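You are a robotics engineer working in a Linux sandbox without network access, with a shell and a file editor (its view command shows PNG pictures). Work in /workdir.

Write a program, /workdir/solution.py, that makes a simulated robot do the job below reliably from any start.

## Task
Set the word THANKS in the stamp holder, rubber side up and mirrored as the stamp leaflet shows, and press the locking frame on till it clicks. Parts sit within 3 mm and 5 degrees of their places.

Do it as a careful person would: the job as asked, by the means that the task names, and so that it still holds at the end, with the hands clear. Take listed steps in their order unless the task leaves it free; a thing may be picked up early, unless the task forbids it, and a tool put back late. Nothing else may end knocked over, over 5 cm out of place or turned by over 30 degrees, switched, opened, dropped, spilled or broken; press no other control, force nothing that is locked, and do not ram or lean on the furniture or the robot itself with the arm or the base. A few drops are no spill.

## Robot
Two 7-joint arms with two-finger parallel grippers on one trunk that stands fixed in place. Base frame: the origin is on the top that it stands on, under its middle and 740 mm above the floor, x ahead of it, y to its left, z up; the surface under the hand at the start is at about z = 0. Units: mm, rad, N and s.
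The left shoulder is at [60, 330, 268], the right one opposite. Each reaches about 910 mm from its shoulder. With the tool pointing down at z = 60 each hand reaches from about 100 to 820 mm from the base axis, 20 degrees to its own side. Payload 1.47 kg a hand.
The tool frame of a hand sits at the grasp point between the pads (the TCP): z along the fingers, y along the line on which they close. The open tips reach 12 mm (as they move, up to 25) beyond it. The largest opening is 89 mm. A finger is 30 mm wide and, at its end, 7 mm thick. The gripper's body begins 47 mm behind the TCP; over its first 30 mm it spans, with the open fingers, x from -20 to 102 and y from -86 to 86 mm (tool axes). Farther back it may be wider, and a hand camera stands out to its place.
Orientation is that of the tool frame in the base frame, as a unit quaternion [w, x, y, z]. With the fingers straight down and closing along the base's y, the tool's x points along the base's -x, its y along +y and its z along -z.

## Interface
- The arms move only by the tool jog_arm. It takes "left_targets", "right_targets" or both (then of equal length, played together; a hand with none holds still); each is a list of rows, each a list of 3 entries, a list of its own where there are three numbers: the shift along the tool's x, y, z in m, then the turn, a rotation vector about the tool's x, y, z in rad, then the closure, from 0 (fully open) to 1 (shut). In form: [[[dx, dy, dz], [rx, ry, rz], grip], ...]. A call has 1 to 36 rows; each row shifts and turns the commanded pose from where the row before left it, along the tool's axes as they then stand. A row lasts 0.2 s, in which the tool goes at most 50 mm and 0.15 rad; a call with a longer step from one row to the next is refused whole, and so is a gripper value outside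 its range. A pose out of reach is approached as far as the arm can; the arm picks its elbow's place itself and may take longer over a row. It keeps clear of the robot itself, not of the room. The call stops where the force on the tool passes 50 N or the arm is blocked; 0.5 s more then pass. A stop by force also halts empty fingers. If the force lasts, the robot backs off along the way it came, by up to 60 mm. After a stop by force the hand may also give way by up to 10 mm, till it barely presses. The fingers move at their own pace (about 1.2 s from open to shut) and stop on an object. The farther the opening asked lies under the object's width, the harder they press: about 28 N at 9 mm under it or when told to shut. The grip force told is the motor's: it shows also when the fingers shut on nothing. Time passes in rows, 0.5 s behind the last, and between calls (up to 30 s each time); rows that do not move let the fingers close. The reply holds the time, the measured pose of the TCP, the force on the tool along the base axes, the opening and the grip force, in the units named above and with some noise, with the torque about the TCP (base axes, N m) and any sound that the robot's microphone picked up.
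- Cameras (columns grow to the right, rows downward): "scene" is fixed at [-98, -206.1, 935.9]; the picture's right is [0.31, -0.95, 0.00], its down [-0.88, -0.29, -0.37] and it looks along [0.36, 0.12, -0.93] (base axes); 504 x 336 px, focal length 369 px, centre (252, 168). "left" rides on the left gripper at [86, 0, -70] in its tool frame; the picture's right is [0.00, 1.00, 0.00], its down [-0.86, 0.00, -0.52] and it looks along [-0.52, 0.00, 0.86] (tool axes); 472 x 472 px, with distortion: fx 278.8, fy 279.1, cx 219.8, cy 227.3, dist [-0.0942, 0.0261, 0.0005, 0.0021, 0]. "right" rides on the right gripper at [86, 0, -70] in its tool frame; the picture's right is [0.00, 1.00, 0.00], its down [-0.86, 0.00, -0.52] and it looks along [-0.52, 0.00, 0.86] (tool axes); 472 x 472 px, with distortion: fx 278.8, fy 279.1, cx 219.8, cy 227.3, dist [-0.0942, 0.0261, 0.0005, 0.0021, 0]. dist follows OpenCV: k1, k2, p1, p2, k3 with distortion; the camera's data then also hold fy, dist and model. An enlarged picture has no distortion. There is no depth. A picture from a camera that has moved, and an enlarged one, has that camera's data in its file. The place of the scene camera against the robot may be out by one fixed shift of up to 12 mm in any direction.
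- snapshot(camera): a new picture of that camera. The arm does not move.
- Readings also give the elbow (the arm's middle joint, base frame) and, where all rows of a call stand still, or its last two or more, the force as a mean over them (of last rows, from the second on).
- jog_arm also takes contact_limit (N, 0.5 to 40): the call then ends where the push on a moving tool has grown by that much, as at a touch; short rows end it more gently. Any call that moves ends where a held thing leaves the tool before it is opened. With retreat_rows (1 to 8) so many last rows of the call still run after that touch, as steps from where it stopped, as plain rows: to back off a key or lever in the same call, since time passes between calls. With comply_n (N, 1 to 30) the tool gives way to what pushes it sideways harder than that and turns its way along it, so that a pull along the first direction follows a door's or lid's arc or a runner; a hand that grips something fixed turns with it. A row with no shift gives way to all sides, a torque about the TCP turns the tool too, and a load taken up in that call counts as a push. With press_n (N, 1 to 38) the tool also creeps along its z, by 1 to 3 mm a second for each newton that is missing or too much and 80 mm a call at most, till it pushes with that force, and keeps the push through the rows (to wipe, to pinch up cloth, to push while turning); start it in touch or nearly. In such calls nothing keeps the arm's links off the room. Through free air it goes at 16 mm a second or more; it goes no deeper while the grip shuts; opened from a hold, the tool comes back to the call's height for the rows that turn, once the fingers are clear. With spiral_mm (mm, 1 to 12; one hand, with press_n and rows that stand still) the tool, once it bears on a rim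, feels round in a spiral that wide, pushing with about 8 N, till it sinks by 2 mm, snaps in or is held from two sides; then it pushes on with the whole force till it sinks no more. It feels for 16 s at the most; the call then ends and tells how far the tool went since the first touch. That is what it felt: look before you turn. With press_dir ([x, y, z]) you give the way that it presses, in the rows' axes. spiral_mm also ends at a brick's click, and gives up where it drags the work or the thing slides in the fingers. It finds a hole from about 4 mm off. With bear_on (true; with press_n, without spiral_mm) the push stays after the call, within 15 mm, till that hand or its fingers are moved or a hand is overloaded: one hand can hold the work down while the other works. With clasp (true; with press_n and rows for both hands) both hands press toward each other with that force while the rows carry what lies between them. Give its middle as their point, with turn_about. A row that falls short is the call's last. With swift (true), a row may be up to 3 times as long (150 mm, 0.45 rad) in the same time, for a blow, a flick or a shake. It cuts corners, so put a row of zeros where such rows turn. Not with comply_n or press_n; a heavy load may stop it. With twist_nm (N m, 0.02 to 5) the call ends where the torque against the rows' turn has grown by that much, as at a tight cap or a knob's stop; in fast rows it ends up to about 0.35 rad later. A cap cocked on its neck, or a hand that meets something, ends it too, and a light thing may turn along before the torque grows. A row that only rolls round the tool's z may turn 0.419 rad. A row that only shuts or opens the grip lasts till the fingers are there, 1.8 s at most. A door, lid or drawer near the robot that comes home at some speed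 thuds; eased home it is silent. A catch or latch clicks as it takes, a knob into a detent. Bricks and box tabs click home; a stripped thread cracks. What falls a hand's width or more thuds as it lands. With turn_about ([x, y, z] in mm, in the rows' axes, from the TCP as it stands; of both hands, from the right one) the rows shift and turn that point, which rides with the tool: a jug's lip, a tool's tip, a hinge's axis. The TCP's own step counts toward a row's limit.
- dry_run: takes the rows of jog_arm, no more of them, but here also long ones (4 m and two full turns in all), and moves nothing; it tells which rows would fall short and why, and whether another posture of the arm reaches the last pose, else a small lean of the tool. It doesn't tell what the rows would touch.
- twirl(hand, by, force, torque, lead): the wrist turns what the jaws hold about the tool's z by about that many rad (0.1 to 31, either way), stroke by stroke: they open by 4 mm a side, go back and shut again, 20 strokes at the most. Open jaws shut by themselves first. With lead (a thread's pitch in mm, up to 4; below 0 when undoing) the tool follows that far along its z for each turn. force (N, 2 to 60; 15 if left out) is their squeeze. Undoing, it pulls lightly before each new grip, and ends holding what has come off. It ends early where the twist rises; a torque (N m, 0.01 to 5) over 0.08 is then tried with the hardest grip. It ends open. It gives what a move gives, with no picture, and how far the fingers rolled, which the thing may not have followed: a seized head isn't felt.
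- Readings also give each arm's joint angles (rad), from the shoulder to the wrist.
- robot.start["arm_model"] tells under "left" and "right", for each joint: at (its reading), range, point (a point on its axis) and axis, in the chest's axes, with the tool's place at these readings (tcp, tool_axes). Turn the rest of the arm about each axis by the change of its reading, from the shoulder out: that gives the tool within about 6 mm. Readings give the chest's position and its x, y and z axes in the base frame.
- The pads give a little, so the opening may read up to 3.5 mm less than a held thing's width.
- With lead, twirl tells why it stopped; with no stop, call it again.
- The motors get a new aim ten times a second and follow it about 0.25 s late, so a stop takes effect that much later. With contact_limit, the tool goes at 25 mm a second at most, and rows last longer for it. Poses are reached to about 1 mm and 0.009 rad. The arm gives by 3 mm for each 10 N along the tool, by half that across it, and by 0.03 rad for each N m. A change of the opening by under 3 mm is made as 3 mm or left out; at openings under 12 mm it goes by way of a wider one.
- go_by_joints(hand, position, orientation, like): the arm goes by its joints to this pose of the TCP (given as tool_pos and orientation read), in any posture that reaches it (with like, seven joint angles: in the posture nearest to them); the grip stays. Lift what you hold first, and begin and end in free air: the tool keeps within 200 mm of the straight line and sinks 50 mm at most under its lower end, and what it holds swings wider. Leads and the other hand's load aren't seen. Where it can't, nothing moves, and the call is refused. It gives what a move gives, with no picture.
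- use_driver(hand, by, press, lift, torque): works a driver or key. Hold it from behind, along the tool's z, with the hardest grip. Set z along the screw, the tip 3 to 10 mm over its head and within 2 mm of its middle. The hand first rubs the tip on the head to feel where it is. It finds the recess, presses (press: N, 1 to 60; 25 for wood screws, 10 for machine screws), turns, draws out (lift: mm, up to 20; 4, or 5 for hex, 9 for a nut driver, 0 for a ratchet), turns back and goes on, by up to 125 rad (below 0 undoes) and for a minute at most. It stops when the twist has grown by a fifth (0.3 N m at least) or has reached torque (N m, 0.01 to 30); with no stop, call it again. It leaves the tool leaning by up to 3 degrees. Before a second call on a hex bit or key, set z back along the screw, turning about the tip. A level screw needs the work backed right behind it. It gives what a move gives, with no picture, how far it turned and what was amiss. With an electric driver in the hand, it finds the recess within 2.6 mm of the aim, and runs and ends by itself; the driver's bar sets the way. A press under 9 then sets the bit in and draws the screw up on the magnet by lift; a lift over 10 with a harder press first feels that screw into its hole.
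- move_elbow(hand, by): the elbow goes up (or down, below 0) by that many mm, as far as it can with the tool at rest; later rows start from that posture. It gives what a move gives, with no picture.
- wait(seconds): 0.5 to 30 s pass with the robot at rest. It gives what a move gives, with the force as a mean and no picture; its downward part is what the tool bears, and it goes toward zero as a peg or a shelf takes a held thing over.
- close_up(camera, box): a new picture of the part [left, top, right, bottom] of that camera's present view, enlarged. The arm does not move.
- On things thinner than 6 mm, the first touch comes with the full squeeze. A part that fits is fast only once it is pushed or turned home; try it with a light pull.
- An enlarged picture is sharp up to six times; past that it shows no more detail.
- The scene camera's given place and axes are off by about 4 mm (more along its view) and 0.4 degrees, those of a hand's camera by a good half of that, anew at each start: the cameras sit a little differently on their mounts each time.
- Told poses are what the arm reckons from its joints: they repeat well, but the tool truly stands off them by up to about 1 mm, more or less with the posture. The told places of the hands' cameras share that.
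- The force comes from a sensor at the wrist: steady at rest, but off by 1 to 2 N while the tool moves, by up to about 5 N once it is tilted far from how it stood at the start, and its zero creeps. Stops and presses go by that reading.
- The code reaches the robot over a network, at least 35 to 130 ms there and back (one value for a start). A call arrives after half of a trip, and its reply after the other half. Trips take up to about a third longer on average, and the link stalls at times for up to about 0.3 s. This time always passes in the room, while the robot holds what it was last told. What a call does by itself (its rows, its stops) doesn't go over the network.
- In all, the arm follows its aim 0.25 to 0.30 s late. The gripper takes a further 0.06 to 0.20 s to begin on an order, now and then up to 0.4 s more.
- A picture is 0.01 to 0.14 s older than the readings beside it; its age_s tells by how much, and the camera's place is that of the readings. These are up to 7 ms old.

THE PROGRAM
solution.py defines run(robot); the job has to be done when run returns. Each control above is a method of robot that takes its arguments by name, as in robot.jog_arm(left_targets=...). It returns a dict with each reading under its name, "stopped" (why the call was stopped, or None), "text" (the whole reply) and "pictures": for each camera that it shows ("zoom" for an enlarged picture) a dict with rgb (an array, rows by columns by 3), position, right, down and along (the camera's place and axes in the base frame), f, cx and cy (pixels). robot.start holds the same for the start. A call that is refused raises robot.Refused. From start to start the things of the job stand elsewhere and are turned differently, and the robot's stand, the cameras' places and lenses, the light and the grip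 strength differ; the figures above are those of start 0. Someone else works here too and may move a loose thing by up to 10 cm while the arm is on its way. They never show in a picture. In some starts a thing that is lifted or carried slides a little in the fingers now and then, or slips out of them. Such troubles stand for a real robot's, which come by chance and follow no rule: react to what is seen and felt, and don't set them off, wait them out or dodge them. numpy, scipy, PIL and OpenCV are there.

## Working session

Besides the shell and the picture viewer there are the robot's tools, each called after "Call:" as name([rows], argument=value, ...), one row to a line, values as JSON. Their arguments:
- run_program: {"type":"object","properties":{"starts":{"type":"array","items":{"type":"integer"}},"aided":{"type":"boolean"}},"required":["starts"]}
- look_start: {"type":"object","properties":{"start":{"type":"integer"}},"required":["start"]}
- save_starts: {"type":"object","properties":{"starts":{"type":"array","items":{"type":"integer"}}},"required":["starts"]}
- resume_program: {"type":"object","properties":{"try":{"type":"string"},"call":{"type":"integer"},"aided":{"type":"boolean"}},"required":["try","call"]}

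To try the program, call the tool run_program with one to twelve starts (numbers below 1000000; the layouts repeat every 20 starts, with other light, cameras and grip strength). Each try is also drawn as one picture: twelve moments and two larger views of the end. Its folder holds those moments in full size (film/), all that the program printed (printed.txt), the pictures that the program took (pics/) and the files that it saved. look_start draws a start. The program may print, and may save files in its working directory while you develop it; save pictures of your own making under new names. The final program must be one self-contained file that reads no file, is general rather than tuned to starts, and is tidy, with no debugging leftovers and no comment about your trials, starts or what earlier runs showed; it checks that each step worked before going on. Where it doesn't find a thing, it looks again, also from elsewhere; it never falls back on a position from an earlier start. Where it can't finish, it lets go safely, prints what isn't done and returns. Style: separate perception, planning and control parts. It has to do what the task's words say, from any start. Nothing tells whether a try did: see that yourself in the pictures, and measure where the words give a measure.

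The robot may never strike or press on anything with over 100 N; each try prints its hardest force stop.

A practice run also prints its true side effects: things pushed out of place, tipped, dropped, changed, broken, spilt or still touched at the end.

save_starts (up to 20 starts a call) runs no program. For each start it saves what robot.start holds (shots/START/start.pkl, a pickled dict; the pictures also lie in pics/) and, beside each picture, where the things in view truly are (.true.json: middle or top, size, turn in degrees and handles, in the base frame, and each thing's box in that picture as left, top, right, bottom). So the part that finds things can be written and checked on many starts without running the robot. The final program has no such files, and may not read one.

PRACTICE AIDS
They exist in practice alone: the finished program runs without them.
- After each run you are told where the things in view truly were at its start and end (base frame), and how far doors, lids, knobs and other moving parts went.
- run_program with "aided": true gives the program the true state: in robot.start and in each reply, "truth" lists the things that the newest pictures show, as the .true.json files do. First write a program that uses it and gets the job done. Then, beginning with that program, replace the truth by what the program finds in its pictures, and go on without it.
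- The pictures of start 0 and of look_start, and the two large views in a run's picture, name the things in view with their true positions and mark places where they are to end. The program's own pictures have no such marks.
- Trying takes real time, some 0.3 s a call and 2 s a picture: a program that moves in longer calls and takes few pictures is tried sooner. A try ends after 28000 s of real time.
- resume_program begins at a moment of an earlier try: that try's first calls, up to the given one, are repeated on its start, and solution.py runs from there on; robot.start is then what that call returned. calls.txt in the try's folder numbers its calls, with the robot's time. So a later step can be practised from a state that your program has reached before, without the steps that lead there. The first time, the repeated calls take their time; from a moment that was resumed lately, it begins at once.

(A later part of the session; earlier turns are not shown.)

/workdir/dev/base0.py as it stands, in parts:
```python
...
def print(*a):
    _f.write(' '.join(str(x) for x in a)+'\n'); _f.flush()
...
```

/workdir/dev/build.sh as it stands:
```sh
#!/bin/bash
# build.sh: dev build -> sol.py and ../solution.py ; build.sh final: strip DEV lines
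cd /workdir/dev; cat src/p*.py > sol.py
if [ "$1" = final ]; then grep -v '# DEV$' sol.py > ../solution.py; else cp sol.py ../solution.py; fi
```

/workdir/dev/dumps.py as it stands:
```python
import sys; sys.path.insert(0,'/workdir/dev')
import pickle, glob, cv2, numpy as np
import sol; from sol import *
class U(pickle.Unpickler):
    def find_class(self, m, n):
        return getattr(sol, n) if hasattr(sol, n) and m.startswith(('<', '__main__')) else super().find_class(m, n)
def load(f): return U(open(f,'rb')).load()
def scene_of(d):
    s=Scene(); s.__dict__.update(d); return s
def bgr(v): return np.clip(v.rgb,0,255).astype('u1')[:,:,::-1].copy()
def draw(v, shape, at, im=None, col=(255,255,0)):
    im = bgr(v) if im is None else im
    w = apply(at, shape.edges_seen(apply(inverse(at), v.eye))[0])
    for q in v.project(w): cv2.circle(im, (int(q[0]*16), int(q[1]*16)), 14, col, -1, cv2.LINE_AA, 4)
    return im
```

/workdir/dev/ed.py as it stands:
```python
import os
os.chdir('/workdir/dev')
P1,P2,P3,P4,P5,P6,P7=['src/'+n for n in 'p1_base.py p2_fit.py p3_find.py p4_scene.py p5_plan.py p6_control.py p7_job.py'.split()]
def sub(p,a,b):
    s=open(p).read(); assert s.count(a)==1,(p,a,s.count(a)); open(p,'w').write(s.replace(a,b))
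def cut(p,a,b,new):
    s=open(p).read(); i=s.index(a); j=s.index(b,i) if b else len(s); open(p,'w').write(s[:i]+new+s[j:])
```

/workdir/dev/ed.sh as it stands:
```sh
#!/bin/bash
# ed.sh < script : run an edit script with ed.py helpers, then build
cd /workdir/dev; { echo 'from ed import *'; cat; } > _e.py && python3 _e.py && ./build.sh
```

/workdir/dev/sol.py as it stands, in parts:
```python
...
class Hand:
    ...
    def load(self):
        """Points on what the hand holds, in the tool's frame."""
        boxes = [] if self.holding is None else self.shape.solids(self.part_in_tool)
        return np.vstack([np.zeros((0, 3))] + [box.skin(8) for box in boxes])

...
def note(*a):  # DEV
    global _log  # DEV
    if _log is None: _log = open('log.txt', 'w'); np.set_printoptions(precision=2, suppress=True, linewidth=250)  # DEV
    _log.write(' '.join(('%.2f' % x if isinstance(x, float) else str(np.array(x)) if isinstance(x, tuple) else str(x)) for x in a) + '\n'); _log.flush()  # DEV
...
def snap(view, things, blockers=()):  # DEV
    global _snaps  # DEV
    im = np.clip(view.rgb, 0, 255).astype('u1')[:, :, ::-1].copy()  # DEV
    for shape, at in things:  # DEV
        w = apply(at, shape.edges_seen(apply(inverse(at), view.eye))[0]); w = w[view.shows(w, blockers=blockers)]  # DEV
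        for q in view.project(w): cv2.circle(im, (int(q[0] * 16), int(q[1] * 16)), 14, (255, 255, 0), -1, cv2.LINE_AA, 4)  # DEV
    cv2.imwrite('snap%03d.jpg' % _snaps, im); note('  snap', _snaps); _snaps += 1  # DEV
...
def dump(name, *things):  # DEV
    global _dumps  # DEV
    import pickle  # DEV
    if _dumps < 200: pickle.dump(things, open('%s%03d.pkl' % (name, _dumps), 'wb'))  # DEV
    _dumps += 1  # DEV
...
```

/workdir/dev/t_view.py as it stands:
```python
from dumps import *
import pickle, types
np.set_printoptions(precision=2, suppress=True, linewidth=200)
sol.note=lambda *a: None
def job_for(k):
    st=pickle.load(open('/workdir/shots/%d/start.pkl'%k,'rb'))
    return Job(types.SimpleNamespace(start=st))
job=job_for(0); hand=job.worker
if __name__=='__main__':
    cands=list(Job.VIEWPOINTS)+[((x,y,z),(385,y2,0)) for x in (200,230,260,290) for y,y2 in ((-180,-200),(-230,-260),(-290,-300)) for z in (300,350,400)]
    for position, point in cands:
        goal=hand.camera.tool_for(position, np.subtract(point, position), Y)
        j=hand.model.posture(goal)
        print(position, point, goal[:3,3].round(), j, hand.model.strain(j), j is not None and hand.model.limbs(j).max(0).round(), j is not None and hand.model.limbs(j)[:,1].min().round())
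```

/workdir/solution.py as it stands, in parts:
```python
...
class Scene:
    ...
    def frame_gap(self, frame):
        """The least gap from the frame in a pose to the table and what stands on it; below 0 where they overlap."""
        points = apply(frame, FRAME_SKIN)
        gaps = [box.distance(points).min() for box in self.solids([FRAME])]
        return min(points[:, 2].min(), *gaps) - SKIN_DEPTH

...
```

```bash
cd /workdir/dev; ./ed.sh <<'E'
sub(P7,'''        if fit.support > least_support and fit.count > 200 and abs(scene.frame_gap(fit.pose)) < 3.5:
            scene.frame = fit.pose
        return scene.frame is fit.pose
''','''        if fit.support > least_support and fit.count > 200 and abs(scene.frame_gap(fit.pose)) < 3.5:
            scene.frame = fit.pose
            return True
        return False
''')
sub(P2,'''    """A fitted pose, the share of its visible edge points that the pictures confirm, and the number of these points."""
''','''    """A fitted pose, the share of its visible edge points that the pictures confirm, and how many are visible."""
''')
E
./build.sh final; awk 'length>120' ../solution.py; python t_lint.py; grep -c "DEV\|note(\|dump(\|snap(\|truth" ../solution.py; tail -15 ../solution.py; cd /workdir; timeout 100 python -c "import solution"; rm -rf __pycache__; cp -r dev/src dev/src_bak_ctx8b; md5sum solution.py
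```

```text
once: []
attrs never read: set()
undefined: set()
0
            print(f'Not done: these letters are not set: {", ".join(unset)}.')
        if self.locked:
            print('The word is set and the frame has clicked on.')
        else:
            print('Not done: the frame has not clicked on.')


def run(robot):
    job = Job(robot)
    for stage in (job.work, job.empty_hands, job.withdraw):
        try:
            stage()
        except Exception as error:  # whatever went wrong, the hands still have to let go and get clear
            print(f'Stopped: {error}')
    job.report()
221753e686b1c30f87f0a13c10153191  solution.py
```

Call:
run_program(starts=[100,101,102,103,104,105,106,107,108,109])

```text
start 100: the program ran to its end; ended at 17 s after 15 calls; force stops 0; side effects: none; picture: runs/043_start100/film.png
truly, at the start (base frame, mm): pink letter peg middle [160.0, -160.0, 28.0], turned -108.0 degrees; yellow letter peg middle [291.0, -236.0, 18.0], turned 148.0 degrees; green letter peg middle [196.0, -110.0, 28.0], turned 7.0 degrees; blue letter peg middle [115.0, 30.0, 28.0], turned -9.0 degrees; orange letter peg middle [152.0, 72.0, 28.0], turned -5.0 degrees; purple letter peg middle [145.0, 128.0, 28.0], turned -120.0 degrees; locking frame middle [295.0, 0.0, 18.0], turned -88.0 degrees; stamp leaflet middle [479.0, 55.0, 133.0], turned -88.0 degrees; red twine spool middle [577.0, -530.0, 40.0], turned 90.0 degrees; stamp holder middle [209.0, 0.0, 21.0], turned -90.0 degrees; stamp project board middle [227.0, 0.0, 14.0], turned -90.0 degrees
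truly, at the end (base frame, mm): pink letter peg middle [160.0, -160.0, 28.0], turned -108.0 degrees; yellow letter peg middle [291.0, -236.0, 18.0], turned 148.0 degrees; green letter peg middle [196.0, -110.0, 28.0], turned 7.0 degrees; blue letter peg middle [115.0, 30.0, 28.0], turned -9.0 degrees; orange letter peg middle [152.0, 72.0, 28.0], turned -5.0 degrees; purple letter peg middle [145.0, 128.0, 28.0], turned -120.0 degrees; locking frame middle [295.0, 0.0, 18.0], turned -88.0 degrees; red twine spool middle [577.0, -530.0, 40.0], turned 90.0 degrees
Stopped: 'NoneType' object is not subscriptable
Stopped: the right arm found no way to its parking place
Not done: these letters are not set: T, H, A, N, K, S.
Not done: the frame has not clicked on.

start 101: the program ran to its end; ended at 585 s after 561 calls; force stops 0; side effects: none; picture: runs/043_start101/film.png
truly, at the start (base frame, mm): pink letter peg middle [248.0, 56.0, 28.0], turned 174.0 degrees; yellow letter peg middle [399.0, -41.0, 28.0], turned -9.0 degrees; green letter peg middle [223.0, 162.0, 28.0], turned 153.0 degrees; blue letter peg middle [218.0, 213.0, 28.0], turned -35.0 degrees; orange letter peg middle [343.0, 296.0, 28.0], turned 84.0 degrees; purple letter peg middle [321.0, -78.0, 28.0], turned -85.0 degrees; locking frame middle [395.0, 100.0, 18.0], turned -88.0 degrees; stamp leaflet middle [564.0, -8.0, 133.0], turned -91.0 degrees; stamp project board middle [327.0, 100.0, 14.0], turned -90.0 degrees; stamp holder middle [309.0, 100.0, 21.0], turned -90.0 degrees; purple scrapbook album middle [617.0, 675.0, 48.0], turned -95.0 degrees; grey scrapbook album middle [617.0, 675.0, 16.0], turned -87.0 degrees
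truly, at the end (base frame, mm): pink letter peg middle [309.0, 45.0, 38.0], turned -90.0 degrees; yellow letter peg middle [309.0, 68.0, 38.0], turned 90.0 degrees; green letter peg middle [310.0, 91.0, 38.0], turned -90.0 degrees; blue letter peg middle [310.0, 114.0, 38.0], turned 90.0 degrees; orange letter peg middle [310.0, 137.0, 38.0], turned -90.0 degrees; purple letter peg middle [310.0, 161.0, 38.0], turned -90.0 degrees; locking frame middle [310.0, 102.0, 30.0], turned -90.0 degrees; red twine spool middle [677.0, -430.0, 40.0], turned 90.0 degrees
Looking again: the part slipped out of the fingers
Looking again: the right arm was stopped on its way: stopped (right hand): the held thing left the tool; the commanded pose is now the measured one
The word is set and the frame has clicked on.

start 102: the program ran to its end; ended at 569 s after 540 calls; force stops 0; side effects: none; picture: runs/043_start102/film.png
truly, at the start (base frame, mm): pink letter peg middle [238.0, 131.0, 28.0], turned -51.0 degrees; yellow letter peg middle [424.0, -136.0, 28.0], turned 131.0 degrees; green letter peg middle [174.0, -141.0, 11.0], turned -112.0 degrees; blue letter peg middle [240.0, 27.0, 28.0], turned -30.0 degrees; orange letter peg middle [177.0, -7.0, 10.0], turned -78.0 degrees; purple letter peg middle [223.0, -95.0, 28.0], turned -51.0 degrees; locking frame middle [395.0, 0.0, 18.0], turned -88.0 degrees; stamp leaflet middle [567.0, -59.0, 133.0], turned -91.0 degrees; stamp holder middle [309.0, 0.0, 21.0], turned -90.0 degrees; stamp project board middle [327.0, 0.0, 14.0], turned -90.0 degrees
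truly, at the end (base frame, mm): pink letter peg middle [310.0, -57.0, 38.0], turned -90.0 degrees; yellow letter peg middle [309.0, -34.0, 38.0], turned -90.0 degrees; green letter peg middle [309.0, -11.0, 38.0], turned -90.0 degrees; blue letter peg middle [309.0, 12.0, 38.0], turned -90.0 degrees; orange letter peg middle [310.0, 36.0, 38.0], turned -90.0 degrees; purple letter peg middle [309.0, 59.0, 38.0], turned -90.0 degrees; locking frame middle [309.0, 1.0, 30.0], turned -90.0 degrees; red twine spool middle [677.0, -530.0, 40.0], turned 90.0 degrees
Looking again: the H is no longer where it was
The word is set and the frame has clicked on.

start 103: the program ran to its end; ended at 471 s after 856 calls; force stops 0; side effects: none; picture: runs/043_start103/film.png
truly, at the start (base frame, mm): pink letter peg middle [177.0, 207.0, 10.0], turned -80.0 degrees; yellow letter peg middle [414.0, -144.0, 28.0], turned 13.0 degrees; green letter peg middle [304.0, -137.0, 28.0], turned -114.0 degrees; blue letter peg middle [349.0, 121.0, 28.0], turned 144.0 degrees; orange letter peg middle [252.0, -87.0, 28.0], turned -74.0 degrees; purple letter peg middle [223.0, -40.0, 28.0], turned 132.0 degrees; locking frame middle [395.0, 0.0, 18.0], turned -88.0 degrees; stamp leaflet middle [567.0, 0.0, 133.0], turned -90.0 degrees; stamp holder middle [309.0, 0.0, 21.0], turned -90.0 degrees; stamp project board middle [327.0, 0.0, 14.0], turned -90.0 degrees
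truly, at the end (base frame, mm): pink letter peg middle [177.0, 207.0, 10.0], turned -41.0 degrees; yellow letter peg middle [414.0, -144.0, 28.0], turned 13.0 degrees; green letter peg middle [304.0, -137.0, 28.0], turned -114.0 degrees; blue letter peg middle [349.0, 121.0, 28.0], turned 144.0 degrees; locking frame middle [395.0, 0.0, 18.0], turned -88.0 degrees; stamp holder middle [309.0, 0.0, 21.0], turned -90.0 degrees; stamp project board middle [327.0, 0.0, 14.0], turned -90.0 degrees; stamp leaflet middle [567.0, 0.0, 133.0], turned -90.0 degrees
Looking again: no free place is in reach
Looking again: the board, the leaflet or the holder was not found
Looking again: the board, the leaflet or the holder was not found
Looking again: the board, the leaflet or the holder was not found
Looking again: the board, the leaflet or the holder was not found
Looking again: the board, the leaflet or the holder was not found
Looking again: the board, the leaflet or the holder was not found
Looking again: the board, the leaflet or the holder was not found
Stopped: the right arm found no way to its parking place
Not done: these letters are not set: T, H, A, N, K, S.
Not done: the frame has not clicked on.

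start 104: the program ran to its end; ended at 408 s after 397 calls; force stops 0; side effects: none; picture: runs/043_start104/film.png
truly, at the start (base frame, mm): pink letter peg middle [257.0, 75.0, 28.0], turned 113.0 degrees; yellow letter peg middle [359.0, -265.0, 18.0], turned -168.0 degrees; green letter peg middle [220.0, -169.0, 28.0], turned -167.0 degrees; blue letter peg middle [318.0, 176.0, 28.0], turned -64.0 degrees; orange letter peg middle [302.0, 118.0, 28.0], turned 9.0 degrees; purple letter peg middle [322.0, -127.0, 28.0], turned 78.0 degrees; locking frame middle [410.0, -66.0, 18.0], turned 85.0 degrees; stamp leaflet middle [586.0, -75.0, 133.0], turned -81.0 degrees; stamp holder middle [309.0, 0.0, 21.0], turned -90.0 degrees; stamp project board middle [327.0, 0.0, 14.0], turned -90.0 degrees
truly, at the end (base frame, mm): pink letter peg middle [310.0, -56.0, 38.0], turned -90.0 degrees; yellow letter peg middle [310.0, -33.0, 38.0], turned -90.0 degrees; green letter peg middle [310.0, -10.0, 38.0], turned -90.0 degrees; blue letter peg middle [310.0, 13.0, 38.0], turned 90.0 degrees; orange letter peg middle [310.0, 36.0, 38.0], turned -90.0 degrees; purple letter peg middle [310.0, 59.0, 38.0], turned 90.0 degrees; locking frame middle [310.0, 1.0, 30.0], turned 90.0 degrees; red twine spool middle [677.0, -530.0, 40.0], turned 90.0 degrees
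The word is set and the frame has clicked on.

start 105: the program ran to its end; ended at 453 s after 476 calls; force stops 0; side effects: none; picture: runs/043_start105/film.png
truly, at the start (base frame, mm): pink letter peg middle [255.0, -87.0, 28.0], turned 171.0 degrees; yellow letter peg middle [396.0, -191.0, 28.0], turned -16.0 degrees; green letter peg middle [223.0, 64.0, 28.0], turned -82.0 degrees; blue letter peg middle [221.0, -35.0, 28.0], turned 32.0 degrees; orange letter peg middle [344.0, 73.0, 28.0], turned 2.0 degrees; purple letter peg middle [266.0, -163.0, 28.0], turned 55.0 degrees; locking frame middle [395.0, -50.0, 18.0], turned -88.0 degrees; stamp holder middle [309.0, -50.0, 21.0], turned -90.0 degrees; stamp leaflet middle [580.0, -12.0, 133.0], turned -86.0 degrees; stamp project board middle [327.0, -50.0, 14.0], turned -90.0 degrees
truly, at the end (base frame, mm): pink letter peg middle [309.0, -107.0, 38.0], turned -90.0 degrees; yellow letter peg middle [309.0, -84.0, 38.0], turned 90.0 degrees; green letter peg middle [309.0, -61.0, 38.0], turned -90.0 degrees; blue letter peg middle [309.0, -38.0, 38.0], turned 90.0 degrees; orange letter peg middle [309.0, -14.0, 38.0], turned -90.0 degrees; purple letter peg middle [309.0, 9.0, 38.0], turned 90.0 degrees; locking frame middle [309.0, -49.0, 30.0], turned -90.0 degrees
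Looking again: the right arm was stopped on its way: stopped (right hand): the held thing left the tool; the commanded pose is now the measured one
Looking again: the part slipped out of the fingers
The word is set and the frame has clicked on.

start 106: the program ran to its end; ended at 477 s after 453 calls; force stops 0; side effects: none; picture: runs/043_start106/film.png
truly, at the start (base frame, mm): pink letter peg middle [221.0, -118.0, 28.0], turned -93.0 degrees; yellow letter peg middle [370.0, -144.0, 28.0], turned 161.0 degrees; green letter peg middle [292.0, -156.0, 28.0], turned 135.0 degrees; blue letter peg middle [233.0, -12.0, 28.0], turned 18.0 degrees; orange letter peg middle [251.0, 191.0, 28.0], turned -32.0 degrees; purple letter peg middle [244.0, 58.0, 28.0], turned 138.0 degrees; locking frame middle [395.0, 0.0, 18.0], turned -88.0 degrees; stamp holder middle [309.0, 0.0, 21.0], turned -90.0 degrees; stamp project board middle [327.0, 0.0, 14.0], turned -90.0 degrees; stamp leaflet middle [590.0, 8.0, 133.0], turned -88.0 degrees
truly, at the end (base frame, mm): pink letter peg middle [310.0, -56.0, 38.0], turned -90.0 degrees; yellow letter peg middle [309.0, -33.0, 38.0], turned -90.0 degrees; green letter peg middle [309.0, -10.0, 38.0], turned -90.0 degrees; blue letter peg middle [309.0, 13.0, 38.0], turned 90.0 degrees; orange letter peg middle [309.0, 37.0, 38.0], turned -90.0 degrees; purple letter peg middle [309.0, 60.0, 38.0], turned 90.0 degrees; locking frame middle [309.0, 2.0, 30.0], turned -90.0 degrees; red twine spool middle [677.0, -530.0, 40.0], turned 90.0 degrees
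The word is set and the frame has clicked on.

start 107: the program ran to its end; ended at 662 s after 645 calls; force stops 0; side effects: none; picture: runs/043_start107/film.png
truly, at the start (base frame, mm): pink letter peg middle [270.0, 173.0, 28.0], turned -62.0 degrees; yellow letter peg middle [333.0, -173.0, 28.0], turned 109.0 degrees; green letter peg middle [70.0, 63.0, 11.0], turned -105.0 degrees; blue letter peg middle [129.0, 152.0, 28.0], turned 23.0 degrees; orange letter peg middle [65.0, -51.0, 11.0], turned 132.0 degrees; purple letter peg middle [142.0, -110.0, 28.0], turned -14.0 degrees; locking frame middle [305.0, -29.0, 18.0], turned -108.0 degrees; stamp leaflet middle [489.0, -46.0, 133.0], turned -87.0 degrees; purple scrapbook album middle [517.0, 575.0, 48.0], turned -95.0 degrees; grey scrapbook album middle [517.0, 575.0, 16.0], turned -87.0 degrees; stamp project board middle [227.0, 0.0, 14.0], turned -90.0 degrees; stamp holder middle [209.0, 0.0, 21.0], turned -90.0 degrees
truly, at the end (base frame, mm): pink letter peg middle [209.0, -57.0, 38.0], turned -90.0 degrees; yellow letter peg middle [209.0, -34.0, 38.0], turned 90.0 degrees; green letter peg middle [210.0, -10.0, 38.0], turned -90.0 degrees; blue letter peg middle [210.0, 13.0, 38.0], turned 90.0 degrees; orange letter peg middle [209.0, 36.0, 38.0], turned -90.0 degrees; purple letter peg middle [209.0, 59.0, 38.0], turned 90.0 degrees; locking frame middle [209.0, 1.0, 30.0], turned -90.0 degrees; red twine spool middle [577.0, -530.0, 40.0], turned 90.0 degrees
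Looking again: the right arm was stopped on its way: stopped (right hand): the arm was blocked; the commanded pose is now the measured one
The word is set and the frame has clicked on.

start 108: the program ran to its end; ended at 599 s after 589 calls; force stops 0; side effects: none; picture: runs/043_start108/film.png
truly, at the start (base frame, mm): pink letter peg middle [217.0, 92.0, 28.0], turned 82.0 degrees; yellow letter peg middle [347.0, -319.0, 18.0], turned -150.0 degrees; green letter peg middle [324.0, 89.0, 28.0], turned 147.0 degrees; blue letter peg middle [170.0, -85.0, 10.0], turned -92.0 degrees; orange letter peg middle [168.0, -158.0, 11.0], turned 98.0 degrees; purple letter peg middle [249.0, -19.0, 28.0], turned -160.0 degrees; locking frame middle [383.0, -40.0, 18.0], turned 91.0 degrees; stamp leaflet middle [567.0, -53.0, 133.0], turned -92.0 degrees; stamp holder middle [309.0, -50.0, 21.0], turned -90.0 degrees; stamp project board middle [327.0, -50.0, 14.0], turned -90.0 degrees
truly, at the end (base frame, mm): pink letter peg middle [309.0, -106.0, 38.0], turned -90.0 degrees; yellow letter peg middle [309.0, -83.0, 38.0], turned -90.0 degrees; green letter peg middle [309.0, -60.0, 38.0], turned -90.0 degrees; blue letter peg middle [309.0, -36.0, 38.0], turned 90.0 degrees; orange letter peg middle [309.0, -13.0, 38.0], turned -90.0 degrees; purple letter peg middle [309.0, 10.0, 38.0], turned -90.0 degrees; locking frame middle [309.0, -48.0, 30.0], turned 90.0 degrees
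Looking again: the H is no longer where it was
The word is set and the frame has clicked on.

start 109: the program ran to its end; ended at 559 s after 517 calls; force stops 0; side effects: none; picture: runs/043_start109/film.png
truly, at the start (base frame, mm): pink letter peg middle [139.0, -46.0, 28.0], turned 12.0 degrees; yellow letter peg middle [297.0, -122.0, 28.0], turned -125.0 degrees; green letter peg middle [142.0, 157.0, 28.0], turned -11.0 degrees; blue letter peg middle [58.0, -98.0, 10.0], turned 30.0 degrees; orange letter peg middle [205.0, 143.0, 28.0], turned 149.0 degrees; purple letter peg middle [126.0, 10.0, 28.0], turned -152.0 degrees; locking frame middle [295.0, 0.0, 18.0], turned -88.0 degrees; stamp leaflet middle [482.0, -91.0, 133.0], turned -92.0 degrees; stamp holder middle [209.0, 0.0, 21.0], turned -90.0 degrees; stamp project board middle [227.0, 0.0, 14.0], turned -90.0 degrees; purple scrapbook album middle [517.0, 575.0, 48.0], turned -95.0 degrees
truly, at the end (base frame, mm): pink letter peg middle [210.0, -56.0, 38.0], turned -90.0 degrees; yellow letter peg middle [210.0, -33.0, 38.0], turned -90.0 degrees; green letter peg middle [210.0, -9.0, 38.0], turned -91.0 degrees; blue letter peg middle [210.0, 14.0, 38.0], turned -90.0 degrees; orange letter peg middle [210.0, 37.0, 38.0], turned -90.0 degrees; purple letter peg middle [210.0, 60.0, 38.0], turned -90.0 degrees; locking frame middle [210.0, 2.0, 30.0], turned -90.0 degrees; red twine spool middle [577.0, -530.0, 40.0], turned 90.0 degrees; stamp leaflet middle [482.0, -91.0, 133.0], turned -92.0 degrees
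The word is set and the frame has clicked on.
```

View /workdir/runs/043_start100/film.png

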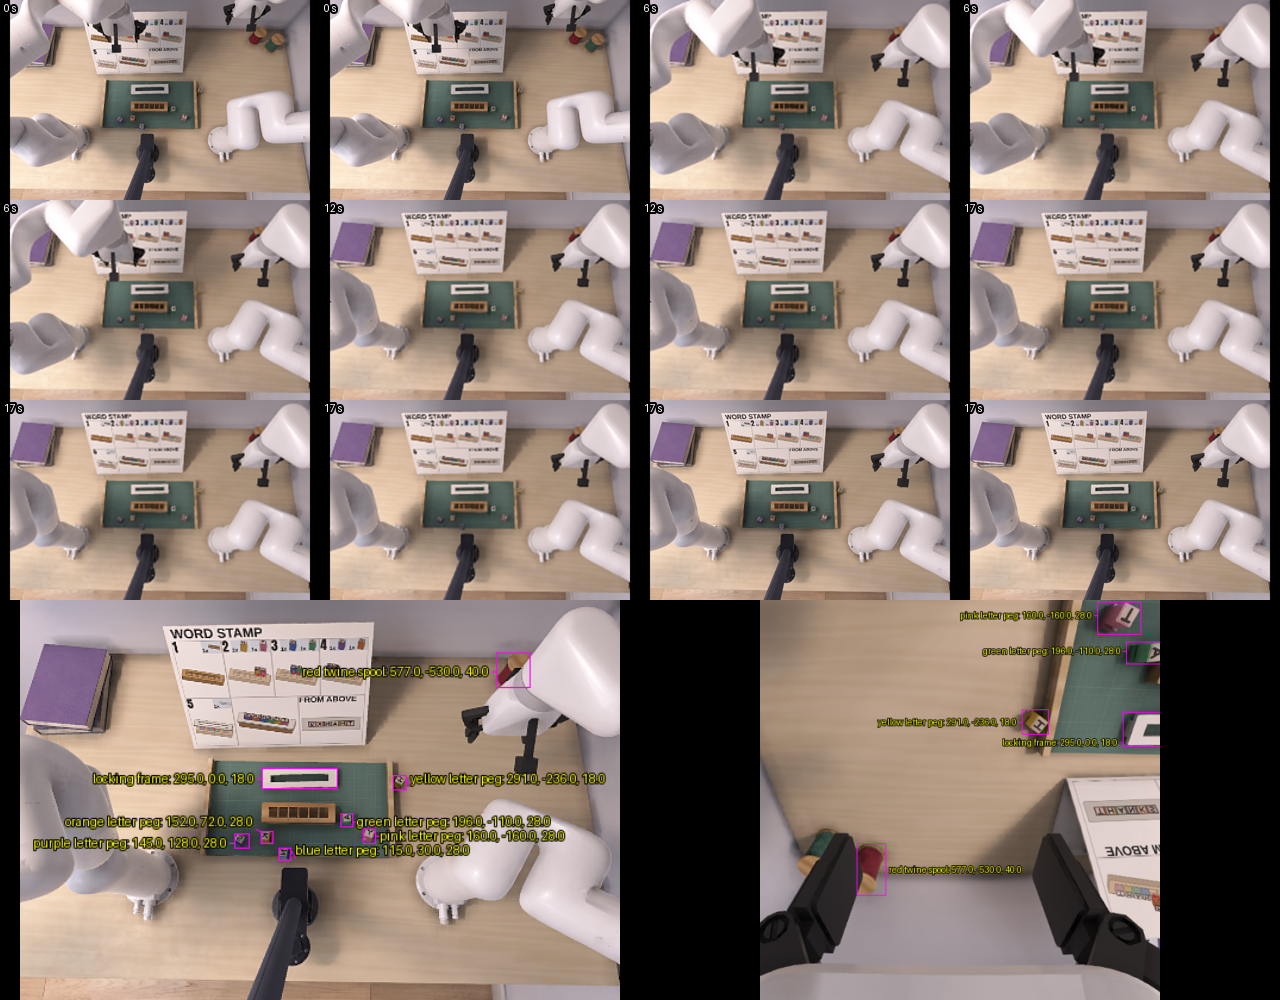

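```bash
cd /workdir/runs; cut -c1-300 043_start100/calls.txt; ls 043_start100 043_start100/pics; grep -n -v "close_up" 043_start103/calls.txt | cut -c1-220 | sed -n 1,140p
```

```text
1 2.3 s jog_arm
2 3.4 s go_by_joints
3 4.5 s wait
4 5.7 s wait
5 5.8 s dry_run
6 6.7 s dry_run
7 8.9 s go_by_joints
8 11.5 s go_by_joints
9 11.6 s dry_run
10 12.5 s jog_arm
11 12.6 s dry_run
12 13.9 s wait
13 15.0 s wait
14 16.1 s wait
15 17.2 s wait
043_start100:
calls.txt
film
film.png
pics
printed.txt
solution.py

043_start100/pics:
000_left.json
000_left.png
000_right.json
000_right.png
000_scene.json
000_scene.png
1:1 1.4 s go_by_joints
2:2 2.9 s go_by_joints
3:3 4.0 s wait
4:4 5.1 s wait
5:5 5.2 s dry_run
6:6 5.7 s dry_run
7:7 7.8 s go_by_joints
8:8 11.2 s go_by_joints
9:9 11.3 s dry_run
10:10 12.1 s jog_arm
11:11 12.2 s dry_run
12:12 12.6 s dry_run
13:13 13.7 s go_by_joints
14:14 13.8 s dry_run
15:15 14.9 s wait
19:19 22.0 s jog_arm
20:20 22.1 s dry_run
21:21 22.7 s dry_run
22:22 24.2 s go_by_joints
23:23 25.7 s go_by_joints
24:24 25.8 s dry_run
25:25 26.9 s wait
27:27 27.1 s dry_run
28:28 27.9 s dry_run
29:29 30.8 s go_by_joints
30:30 30.9 s dry_run
31:31 32.0 s wait
33:33 32.2 s dry_run
34:34 33.0 s dry_run
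35:35 35.8 s go_by_joints
36:36 35.9 s dry_run
37:37 37.0 s wait
39:39 37.3 s dry_run
40:40 38.0 s dry_run
41:41 40.5 s go_by_joints
42:42 40.5 s dry_run
43:43 41.6 s wait
46:46 43.1 s jog_arm
47:47 43.2 s dry_run
48:48 44.5 s dry_run
49:49 50.9 s go_by_joints
50:50 51.0 s dry_run
51:51 52.0 s wait
69:69 87.9 s jog_arm
70:70 88.0 s dry_run
71:71 88.1 s dry_run
72:72 89.4 s dry_run
73:73 94.8 s go_by_joints
74:74 97.3 s jog_arm
75:75 97.4 s dry_run
76:76 98.2 s jog_arm
77:77 99.3 s wait
79:79 100.8 s jog_arm
80:80 103.2 s jog_arm
81:81 104.7 s jog_arm
82:82 105.9 s jog_arm
83:83 107.0 s wait
85:85 108.3 s dry_run
86:86 108.4 s dry_run
87:87 109.5 s dry_run
88:88 110.4 s dry_run
89:89 111.2 s dry_run
90:90 111.5 s dry_run
91:91 111.6 s dry_run
92:92 112.1 s dry_run
93:93 112.6 s dry_run
94:94 113.2 s dry_run
95:95 113.4 s dry_run
96:96 113.5 s dry_run
97:97 114.4 s dry_run
98:98 115.1 s dry_run
99:99 115.9 s dry_run
100:100 116.2 s dry_run
101:101 116.3 s dry_run
102:102 117.3 s dry_run
103:103 118.2 s dry_run
104:104 119.1 s dry_run
105:105 119.9 s dry_run
106:106 120.0 s dry_run
107:107 120.9 s dry_run
108:108 121.7 s dry_run
109:109 122.5 s dry_run
110:110 122.8 s dry_run
111:111 122.9 s dry_run
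112:112 124.0 s dry_run
113:113 124.9 s dry_run
114:114 125.8 s dry_run
115:115 126.2 s dry_run
116:116 126.3 s dry_run
117:117 127.2 s dry_run
118:118 127.9 s dry_run
119:119 128.5 s dry_run
120:120 128.8 s dry_run
121:121 128.9 s dry_run
122:122 129.8 s dry_run
123:123 130.6 s dry_run
124:124 131.4 s dry_run
125:125 131.7 s dry_run
126:126 131.8 s dry_run
127:127 132.8 s dry_run
128:128 133.8 s dry_run
129:129 134.5 s dry_run
130:130 134.8 s dry_run
131:131 134.9 s dry_run
132:132 135.9 s dry_run
133:133 136.7 s dry_run
134:134 137.7 s dry_run
135:135 137.9 s dry_run
136:136 138.0 s dry_run
137:137 138.4 s dry_run
138:138 139.0 s dry_run
139:139 139.3 s dry_run
140:140 139.6 s dry_run
141:141 139.7 s dry_run
142:142 140.2 s dry_run
143:143 140.6 s dry_run
144:144 141.1 s dry_run
145:145 141.3 s dry_run
146:146 141.4 s dry_run
147:147 142.0 s dry_run
148:148 142.5 s dry_run
149:149 143.1 s dry_run
150:150 143.4 s dry_run
151:151 143.5 s dry_run
152:152 144.1 s dry_run
153:153 144.6 s dry_run
154:154 145.0 s dry_run
155:155 145.3 s dry_run
156:156 145.4 s dry_run
157:157 146.2 s dry_run
158:158 146.8 s dry_run
159:159 147.5 s dry_run
160:160 147.8 s dry_run
161:161 147.9 s dry_run
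162:162 148.6 s dry_run
163:163 149.4 s dry_run
164:164 150.1 s dry_run
165:165 150.4 s dry_run
166:166 150.5 s dry_run
167:167 151.0 s dry_run
```

```bash
cd /workdir/dev; ./build.sh; cat exp.sh; cat x_common.py; cat x_res.py; cat t_route2.py | head -60
```

```text
#!/bin/bash
cd /workdir/dev; ./build.sh; cat $1 >> ../solution.py

ARM_MODEL = {'left': {'at': [0.67632, -0.33266, -0.26861, 2.14588, -0.08901, 1.31755, -2.69863], 'range': [[-3.05433, 3.05433], [-2.02458, 2.05949], [-3.05433, 3.05433], [-0.05236, 3.15905], [-3.05433, 3.05433], [-1.65806, 3.10669], [-3.05433, 3.05433]], 'point': [[60.0, 330.0, 0.0], [60.0, 330.0, 0.0], [-14.6, 389.9, 277.0], [31.4, 370.8, 293.5], [351.3, 226.2, 282.6], [351.3, 226.2, 282.6], [419.9, 193.5, 185.7]], 'axis': [[0.0, 0.0, -1.0], [0.6259, 0.7799, 0.0], [0.2547, -0.2044, -0.9452], [0.4079, 0.9089, -0.0867], [-0.8743, 0.4162, 0.2499], [0.4297, 0.903, -0.0006], [-0.0004, 0.0008, 1.0]], 'slides': [False, False, False, False, False, False, False], 'tcp': [420.0, 193.4, 35.9], 'tool_axes': [[-1.0, 0.0011, -0.0004], [0.0011, 1.0, -0.0008], [0.0004, -0.0008, -1.0]]}, 'right': {'at': [1.04859, -0.48642, -0.39968, 2.16334, -0.18326, 1.43309, -2.42304], 'range': [[-3.05433, 3.05433], [-2.02458, 2.05949], [-3.05433, 3.05433], [-0.05236, 3.15905], [-3.05433, 3.05433], [-1.65806, 3.10669], [-3.05433, 3.05433]], 'point': [[60.0, -330.0, 0.0], [60.0, -330.0, 0.0], [-8.3, -448.7, 259.1], [30.7, -421.8, 281.7], [303.7, -202.9, 310.4], [303.7, -202.9, 310.4], [361.0, -152.8, 213.4]], 'axis': [[0.0, 0.0, 1.0], [-0.8667, 0.4988, 0.0], [-0.2332, -0.4051, 0.8841], [-0.6268, 0.7577, 0.1819], [0.747, 0.6507, -0.1366], [-0.6567, 0.7541, 0.0013], [-0.0003, 0.0015, -1.0]], 'slides': [False, False, False, False, False, False, False], 'tcp': [361.0, -152.6,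 63.6], 'tool_axes': [[-1.0, 0.002, 0.0003], [0.002, 1.0, 0.0015], [-0.0003, 0.0015, -1.0]]}}
def resumed_job(robot, cls=None):
    robot.start.setdefault('arm_model', ARM_MODEL)
    robot.start['pictures'] = {side: robot.snapshot(camera=side)['pictures'][side] for side in ('left', 'right')}
    job = (cls or Job)(robot)
    job.scene.seated = set(WORD)
    job.hands[HELPER].parked = True
    return job
def true_frame(job):
    for t in job.link.readings.get('truth', []):
        if 'frame' in t['name']: return t
def drop_frame(job, offset, along=0.0, speed=30.0):
    hand, scene = job.worker, job.scene
    arm = hand.arm
    arm.travel(lifted_to(arm.tool, 105))
    goal = hand.tool_for(scene.holder @ FRAME_SEAT @ pose(at=(along, offset, 0)) @ (np.eye(4) if hand.part_in_tool[0, 0] < 0 else HALF_TURN))
    goal[2, 3] = 105
    way = unit((scene.holder[:3, 3] - arm.tool[:3, 3]) * (1, 1, 0))
    arm.travel(shifted(goal, -way * speed * 2))
    rows = arm.rows([shifted(goal, way * speed * k) for k in (-1, 0, 1)])
    for row in rows[1:]: row[2] = 0.3
    arm.closure = 0.3
    arm.jog(rows)
    hand.holding = None

def run(robot):
    job = resumed_job(robot); job.scene.seated = set(); job.back_off = lambda: None
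    for stage in (job.work, job.empty_hands, job.withdraw):
        stage()
    job.report()
from t_view import *
import sys,time
for f in sorted(glob.glob('/workdir/runs/035_start51/route05[4-9].pkl')+glob.glob('/workdir/runs/035_start40/route*.pkl')[:6]):
    sc,side,tool,q,goal,op,ld=load(f)
    job.scene.__dict__.update(sc)
    t=time.time(); r=job.planner.router(side,op,ld); route=r.route(tool,q,goal)
    print(f[-25:],side,tool[:3,3].round(),goal[:3,3].round(),round(time.time()-t,2),route and [(int(s.by_joints),*s.pose[:3,3].round().astype(int).tolist(),round(float(s.joints[6]),1)) for s in route], route and [len(l) for l in r.legs(route,36)])
```

Call:
run_program(starts=[100], aided=true)

```text
start 100: the program ran to its end; ended at 18 s after 15 calls; force stops 0; side effects: none; picture: runs/044_start100/film.png
truly, at the start (base frame, mm): pink letter peg middle [160.0, -160.0, 28.0], turned -108.0 degrees; yellow letter peg middle [291.0, -236.0, 18.0], turned 148.0 degrees; green letter peg middle [196.0, -110.0, 28.0], turned 7.0 degrees; blue letter peg middle [115.0, 30.0, 28.0], turned -9.0 degrees; orange letter peg middle [152.0, 72.0, 28.0], turned -5.0 degrees; purple letter peg middle [145.0, 128.0, 28.0], turned -120.0 degrees; locking frame middle [295.0, 0.0, 18.0], turned -88.0 degrees; stamp leaflet middle [479.0, 55.0, 133.0], turned -88.0 degrees; red twine spool middle [577.0, -530.0, 40.0], turned 90.0 degrees; stamp holder middle [209.0, 0.0, 21.0], turned -90.0 degrees; stamp project board middle [227.0, 0.0, 14.0], turned -90.0 degrees
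truly, at the end (base frame, mm): pink letter peg middle [160.0, -160.0, 28.0], turned -108.0 degrees; yellow letter peg middle [291.0, -236.0, 18.0], turned 148.0 degrees; green letter peg middle [196.0, -110.0, 28.0], turned 7.0 degrees; blue letter peg middle [115.0, 30.0, 28.0], turned -9.0 degrees; orange letter peg middle [152.0, 72.0, 28.0], turned -5.0 degrees; purple letter peg middle [145.0, 128.0, 28.0], turned -120.0 degrees; locking frame middle [295.0, 0.0, 18.0], turned -88.0 degrees; red twine spool middle [577.0, -530.0, 40.0], turned 90.0 degrees
Traceback (most recent call last):
  File "solution.py", line 2573, in run
    stage()
    ~~~~~^^
  File "solution.py", line 2533, in work
    self.take_stock()
    ~~~~~~~~~~~~~~~^^
  File "solution.py", line 2523, in take_stock
    self.survey()
    ~~~~~~~~~~~^^
  File "solution.py", line 1968, in survey
    for camera in self.viewpoints():
                  ~~~~~~~~~~~~~~~^^
  File "solution.py", line 1956, in viewpoints
    if self.go(hand, tool):
       ~~~~~~~^^^^^^^^^^^^
  File "solution.py", line 1901, in go
    while len(router.declined) < 10 and (route := router.route(arm.tool, arm.joints, goal)):
                                                  ~~~~~~~~~~~~^^^^^^^^^^^^^^^^^^^^^^^^^^^^
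  File "solution.py", line 1605, in route
    onward = [(0.0, [hub]) for hub in self.hubs((joints[6], ends[0][1][0].joints[6]))]
                                      ~~~~~~~~~^^^^^^^^^^^^^^^^^^^^^^^^^^^^^^^^^^^^^^
  File "solution.py", line 1591, in hubs
    rolled = [np.r_[joints[:6], roll] for joints in postures for roll in rolls]
                    ~~~~~~^^^^
TypeError: 'NoneType' object is not subscriptable
Stopped: 'NoneType' object is not subscriptable
Traceback (most recent call last):
  File "solution.py", line 2573, in run
    stage()
    ~~~~~^^
  File "solution.py", line 2558, in withdraw
    self.park(hand)
    ~~~~~~~~~^^^^^^
  File "solution.py", line 1892, in park
    raise Mishap(f'the {hand.side} arm found no way to its parking place')
<run_path>.Mishap: the right arm found no way to its parking place
Stopped: the right arm found no way to its parking place
Not done: these letters are not set: T, H, A, N, K, S.
Not done: the frame has not clicked on.
```

Call:
save_starts(starts=[100,103,107,200,201,202,203,204,205,206,207,208,209,210,211,212,213,214,215,216])

```text
shots/100: start.pkl, pics/000_scene.true.json, pics/000_right.true.json, pics/000_left.true.json
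shots/103: start.pkl, pics/000_scene.true.json, pics/000_right.true.json, pics/000_left.true.json
shots/107: start.pkl, pics/000_scene.true.json, pics/000_right.true.json, pics/000_left.true.json
shots/200: start.pkl, pics/000_scene.true.json, pics/000_right.true.json, pics/000_left.true.json
shots/201: start.pkl, pics/000_scene.true.json, pics/000_right.true.json, pics/000_left.true.json
shots/202: start.pkl, pics/000_scene.true.json, pics/000_right.true.json, pics/000_left.true.json
shots/203: start.pkl, pics/000_scene.true.json, pics/000_right.true.json, pics/000_left.true.json
shots/204: start.pkl, pics/000_scene.true.json, pics/000_right.true.json, pics/000_left.true.json
shots/205: start.pkl, pics/000_scene.true.json, pics/000_right.true.json, pics/000_left.true.json
shots/206: start.pkl, pics/000_scene.true.json, pics/000_right.true.json, pics/000_left.true.json
shots/207: start.pkl, pics/000_scene.true.json, pics/000_right.true.json, pics/000_left.true.json
shots/208: start.pkl, pics/000_scene.true.json, pics/000_right.true.json, pics/000_left.true.json
shots/209: start.pkl, pics/000_scene.true.json, pics/000_right.true.json, pics/000_left.true.json
shots/210: start.pkl, pics/000_scene.true.json, pics/000_right.true.json, pics/000_left.true.json
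shots/211: start.pkl, pics/000_scene.true.json, pics/000_right.true.json, pics/000_left.true.json
shots/212: start.pkl, pics/000_scene.true.json, pics/000_right.true.json, pics/000_left.true.json
shots/213: start.pkl, pics/000_scene.true.json, pics/000_right.true.json, pics/000_left.true.json
shots/214: start.pkl, pics/000_scene.true.json, pics/000_right.true.json, pics/000_left.true.json
shots/215: start.pkl, pics/000_scene.true.json, pics/000_right.true.json, pics/000_left.true.json
shots/216: start.pkl, pics/000_scene.true.json, pics/000_right.true.json, pics/000_left.true.json
```

```bash
cd /workdir; cat runs/044_start100/log.txt | cut -c1-250; cat > dev/t_starts.py <<'E'
import pickle,glob,numpy as np
np.set_printoptions(precision=2,suppress=True,linewidth=200)
for f in sorted(glob.glob('/workdir/shots/*/start.pkl'),key=lambda f:int(f.split('/')[-2])):
    s=pickle.load(open(f,'rb'))
    print(f.split('/')[-2].rjust(4),np.array(s['right_tool_pos']).round().astype(int),np.array(s['right_joint angles']),'|',np.array(s['left_tool_pos']).round().astype(int),np.array(s['left_joint angles']))
E
python dev/t_starts.py; cat dev/t_view.py | head -30
```

```text
  jog r 7 {} [ 289.5 -365.   290.3] q [-2.15  1.23  2.53  2.5  -0.59  1.77 -2.51] F [-0.1, -0.4, 0.0] op 88.80 None 
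  swing l [289.7  83.9 322.2] q [ 0.82 -0.48  0.    2.23 -0.    1.4  -2.32] [ 0.   -0.    0.    0.   -0.   -0.01  0.  ] None 
  swing l [269.7 420.1 230.4] q [-0.43 -0.91  0.02  2.74  0.02  1.31 -2.34] [-0.03 -0.01  0.02  0.    0.02  0.   -0.02] None 
  swing l [-109.   659.9  330. ] q [-1.96 -0.36 -0.07  2.11 -0.03  1.4  -2.02] [ 0.09  0.   -0.07 -0.   -0.03  0.    0.03] None 
  jog r 1 {} [ 290.1 -364.7  290.2] q [-2.15  1.23  2.53  2.49 -0.59  1.77 -2.51] F [-0.1, 0.0, -0.1] op 88.80 None 
   0 [ 379 -266  311] [ 1.26 -0.8  -0.73  2.26 -0.5   1.54 -2.42] | [379  99 329] [ 0.86 -0.29 -0.2   2.04 -0.06  1.39 -2.46]
   1 [462 -13 298] [ 0.51  0.11  0.17  1.71 -0.02  1.32 -2.46] | [409 494 260] [-0.52 -0.3   0.07  2.26  0.02  1.19  2.68]
   2 [ 398 -236  328] [ 1.33 -0.68 -0.76  2.15 -0.45  1.53 -2.42] | [475 134 264] [ 0.37 -0.06  0.07  2.    0.    1.2  -2.7 ]
   3 [ 408 -219  273] [ 1.36 -0.62 -0.84  2.26 -0.46  1.35 -2.41] | [374 114 346] [ 0.94 -0.34 -0.28  2.03 -0.09  1.44 -2.45]
   4 [ 361 -152  332] [ 1.05 -0.49 -0.4   2.16 -0.18  1.43 -2.42] | [420 194 304] [ 0.68 -0.33 -0.27  2.15 -0.09  1.32 -2.7 ]
   5 [ 404 -225  280] [ 1.35 -0.65 -0.82  2.26 -0.47  1.38 -2.41] | [378 104 320] [ 0.77 -0.3  -0.13  2.08 -0.04  1.36 -2.48]
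   6 [ 403 -228  325] [ 1.34 -0.65 -0.77  2.14 -0.43  1.5  -2.43] | [442 137 285] [ 1.33 -0.24 -0.78  2.05 -0.18  1.27 -2.52]
   7 [ 370 -127  333] [ 1.08 -0.41 -0.4   2.1  -0.16  1.42 -2.41] | [382 261 307] [ 1.2  -0.74 -0.71  2.26 -0.46  1.49 -2.46]
   8 [ 404 -226  331] [ 1.35 -0.64 -0.77  2.12 -0.43  1.51 -2.43] | [372 122 330] [ 1.06 -0.39 -0.39  2.1  -0.14  1.41 -2.42]
   9 [315 -60 348] [ 0.74 -0.36  0.06  2.06  0.02  1.44 -2.35] | [382 261 344] [ 1.43 -0.85 -0.76  2.14 -0.55  1.67 -2.33]
  10 [ 387 -253  294] [ 1.29 -0.76 -0.77  2.28 -0.5   1.47 -2.41] | [446 122 269] [ 0.9  -0.14 -0.38  2.06 -0.05  1.21 -2.6 ]
  11 [316  50 297] [ 0.88 -0.07  0.1   1.92  0.01  1.29 -2.17] | [325 424 361] [-0.91 -0.73  0.36  2.23  0.23  1.6   2.52]
  12 [ 375 -112  295] [ 1.01 -0.35 -0.35  2.17 -0.12  1.3  -2.43] | [359 156 356] [ 1.07 -0.49 -0.41  2.09 -0.19  1.5  -2.42]
  13 [482 -96 300] [ 0.43  0.01  0.08  1.82  0.    1.31 -2.63] | [383 258 301] [ 1.4  -0.86 -0.8   2.26 -0.58  1.56 -2.33]
  14 [382 -86 360] [ 0.82 -0.25 -0.14  1.92 -0.04  1.47 -2.46] | [401 231 281] [ 0.73 -0.45 -0.37  2.29 -0.17  1.28 -2.7 ]
  15 [ 351 -173  334] [ 1.08 -0.57 -0.43  2.2  -0.23  1.47 -2.41] | [348 179 344] [ 1.07 -0.58 -0.42  2.18 -0.23  1.5  -2.41]
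  16 [ 400 -233  327] [ 1.33 -0.66 -0.76  2.14 -0.44  1.52 -2.43] | [416 204 262] [ 0.66 -0.35 -0.28  2.28 -0.1   1.2  -2.71]
  17 [ 367 -135  336] [ 1.06 -0.43 -0.39  2.11 -0.16  1.43 -2.42] | [487 321 277] [ 1.31 -0.45 -1.1   2.07 -0.41  1.31 -2.78]
  18 [ 363 -147  317] [ 1.08 -0.48 -0.43  2.19 -0.2   1.39 -2.41] | [361 150 350] [ 1.07 -0.47 -0.41  2.1  -0.18  1.48 -2.42]
  19 [ 377 -108  315] [ 0.87 -0.32 -0.21  2.11 -0.07  1.35 -2.47] | [347 182 342] [ 0.92 -0.56 -0.32  2.2  -0.17  1.48 -2.48]
 100 [ 506 -364  257] [-1.57  0.78  1.86  2.   -0.74  1.45 -2.63] | [383  84 322] [ 0.65 -0.25  0.01  2.03  0.    1.36 -2.49]
 103 [ 355 -163  358] [ 1.12 -0.53 -0.44  2.1  -0.21  1.53 -2.4 ] | [445 127 252] [ 0.7  -0.13 -0.21  2.12 -0.03  1.16 -2.63]
 107 [ 451 -101  273] [ 0.53 -0.08  0.    2.    0.    1.22 -2.61] | [482 343 252] [-1.22 -0.39  1.06  2.15  0.36  1.22  2.81]
 200 [ 420 -323  253] [ 1.21 -0.76 -0.94  2.31 -0.6   1.38 -2.58] | [442 138 254] [ 0.7  -0.16 -0.22  2.13 -0.04  1.16 -2.64]
 201 [389  40 304] [ 0.77  0.05  0.07  1.76 -0.    1.33 -2.29] | [341 313 357] [ 0.7  -0.74 -0.4   2.23 -0.27  1.61 -2.76]
 202 [ 430 -171  258] [ 1.44 -0.42 -0.91  2.2  -0.34  1.23 -2.44] | [375 114 333] [ 1.06 -0.36 -0.38  2.07 -0.13  1.41 -2.42]
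 203 [ 419 -196  300] [ 1.42 -0.55 -0.85  2.14 -0.41  1.4  -2.41] | [442 139 269] [ 0.7  -0.17 -0.22  2.1  -0.04  1.2  -2.64]
 204 [ 406 -223  288] [ 1.36 -0.65 -0.82  2.23 -0.46  1.41 -2.4 ] | [440 142 289] [ 0.7  -0.19 -0.22  2.06 -0.04  1.26 -2.65]
 205 [ 426 -247  259] [ 1.51 -0.77 -1.    2.25 -0.63  1.41 -2.36] | [377 105 309] [ 0.78 -0.31 -0.14  2.12 -0.04  1.33 -2.49]
 206 [ 361 -153  330] [ 1.05 -0.49 -0.4   2.17 -0.19  1.43 -2.42] | [430 170 275] [ 0.68 -0.26 -0.25  2.17 -0.07  1.23 -2.68]
 207 [383 -82 352] [ 0.63 -0.24  0.02  1.94  0.01  1.44 -2.49] | [336 200 352] [ 1.09 -0.67 -0.44  2.2  -0.26  1.56 -2.4 ]
 208 [ 366 -141  338] [ 1.05 -0.45 -0.39  2.12 -0.17  1.44 -2.42] | [373 120 340] [ 1.06 -0.38 -0.38  2.06 -0.14  1.43 -2.42]
 209 [316 -51 354] [ 0.71 -0.34  0.1   2.02  0.03  1.46 -2.34] | [402 371 262] [-0.98 -0.62  0.7   2.35  0.4   1.3   2.65]
 210 [ 435 -244  342] [ 1.62 -0.76 -0.95  2.   -0.59  1.64 -2.35] | [383  79 337] [ 0.69 -0.23 -0.03  1.97 -0.01  1.4  -2.48]
 211 [319  36 330] [ 0.87 -0.11  0.08  1.87  0.01  1.38 -2.19] | [367 525 307] [-0.78 -0.4   0.18  2.2   0.07  1.34  2.51]
 212 [ 424 -186  294] [ 1.42 -0.49 -0.85  2.14 -0.37  1.36 -2.43] | [402 230 294] [ 1.24 -0.61 -0.74  2.24 -0.41  1.39 -2.47]
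 213 [ 448 -118  288] [ 0.65 -0.12 -0.14  2.   -0.02  1.26 -2.62] | [384 258 339] [ 1.43 -0.85 -0.77  2.15 -0.55  1.65 -2.33]
 214 [314 -66 322] [ 0.72 -0.39  0.07  2.15  0.03  1.37 -2.36] | [448 274 259] [ 1.51 -0.74 -1.06  2.19 -0.64  1.41 -2.44]
 215 [ 405 -224  263] [ 1.35 -0.64 -0.85  2.3  -0.48  1.33 -2.41] | [430 172 261] [ 0.68 -0.25 -0.25  2.2  -0.07  1.19 -2.68]
 216 [ 400 -232  317] [ 1.33 -0.67 -0.77  2.17 -0.45  1.49 -2.42] | [433 162 303] [ 0.69 -0.24 -0.24  2.07 -0.06  1.31 -2.67]
from dumps import *
import pickle, types
np.set_printoptions(precision=2, suppress=True, linewidth=200)
sol.note=lambda *a: None
def job_for(k):
    st=pickle.load(open('/workdir/shots/%d/start.pkl'%k,'rb'))
    return Job(types.SimpleNamespace(start=st))
job=job_for(0); hand=job.worker
if __name__=='__main__':
    cands=list(Job.VIEWPOINTS)+[((x,y,z),(385,y2,0)) for x in (200,230,260,290) for y,y2 in ((-180,-200),(-230,-260),(-290,-300)) for z in (300,350,400)]
    for position, point in cands:
        goal=hand.camera.tool_for(position, np.subtract(point, position), Y)
        j=hand.model.posture(goal)
        print(position, point, goal[:3,3].round(), j, hand.model.strain(j), j is not None and hand.model.limbs(j).max(0).round(), j is not None and hand.model.limbs(j)[:,1].min().round())
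```

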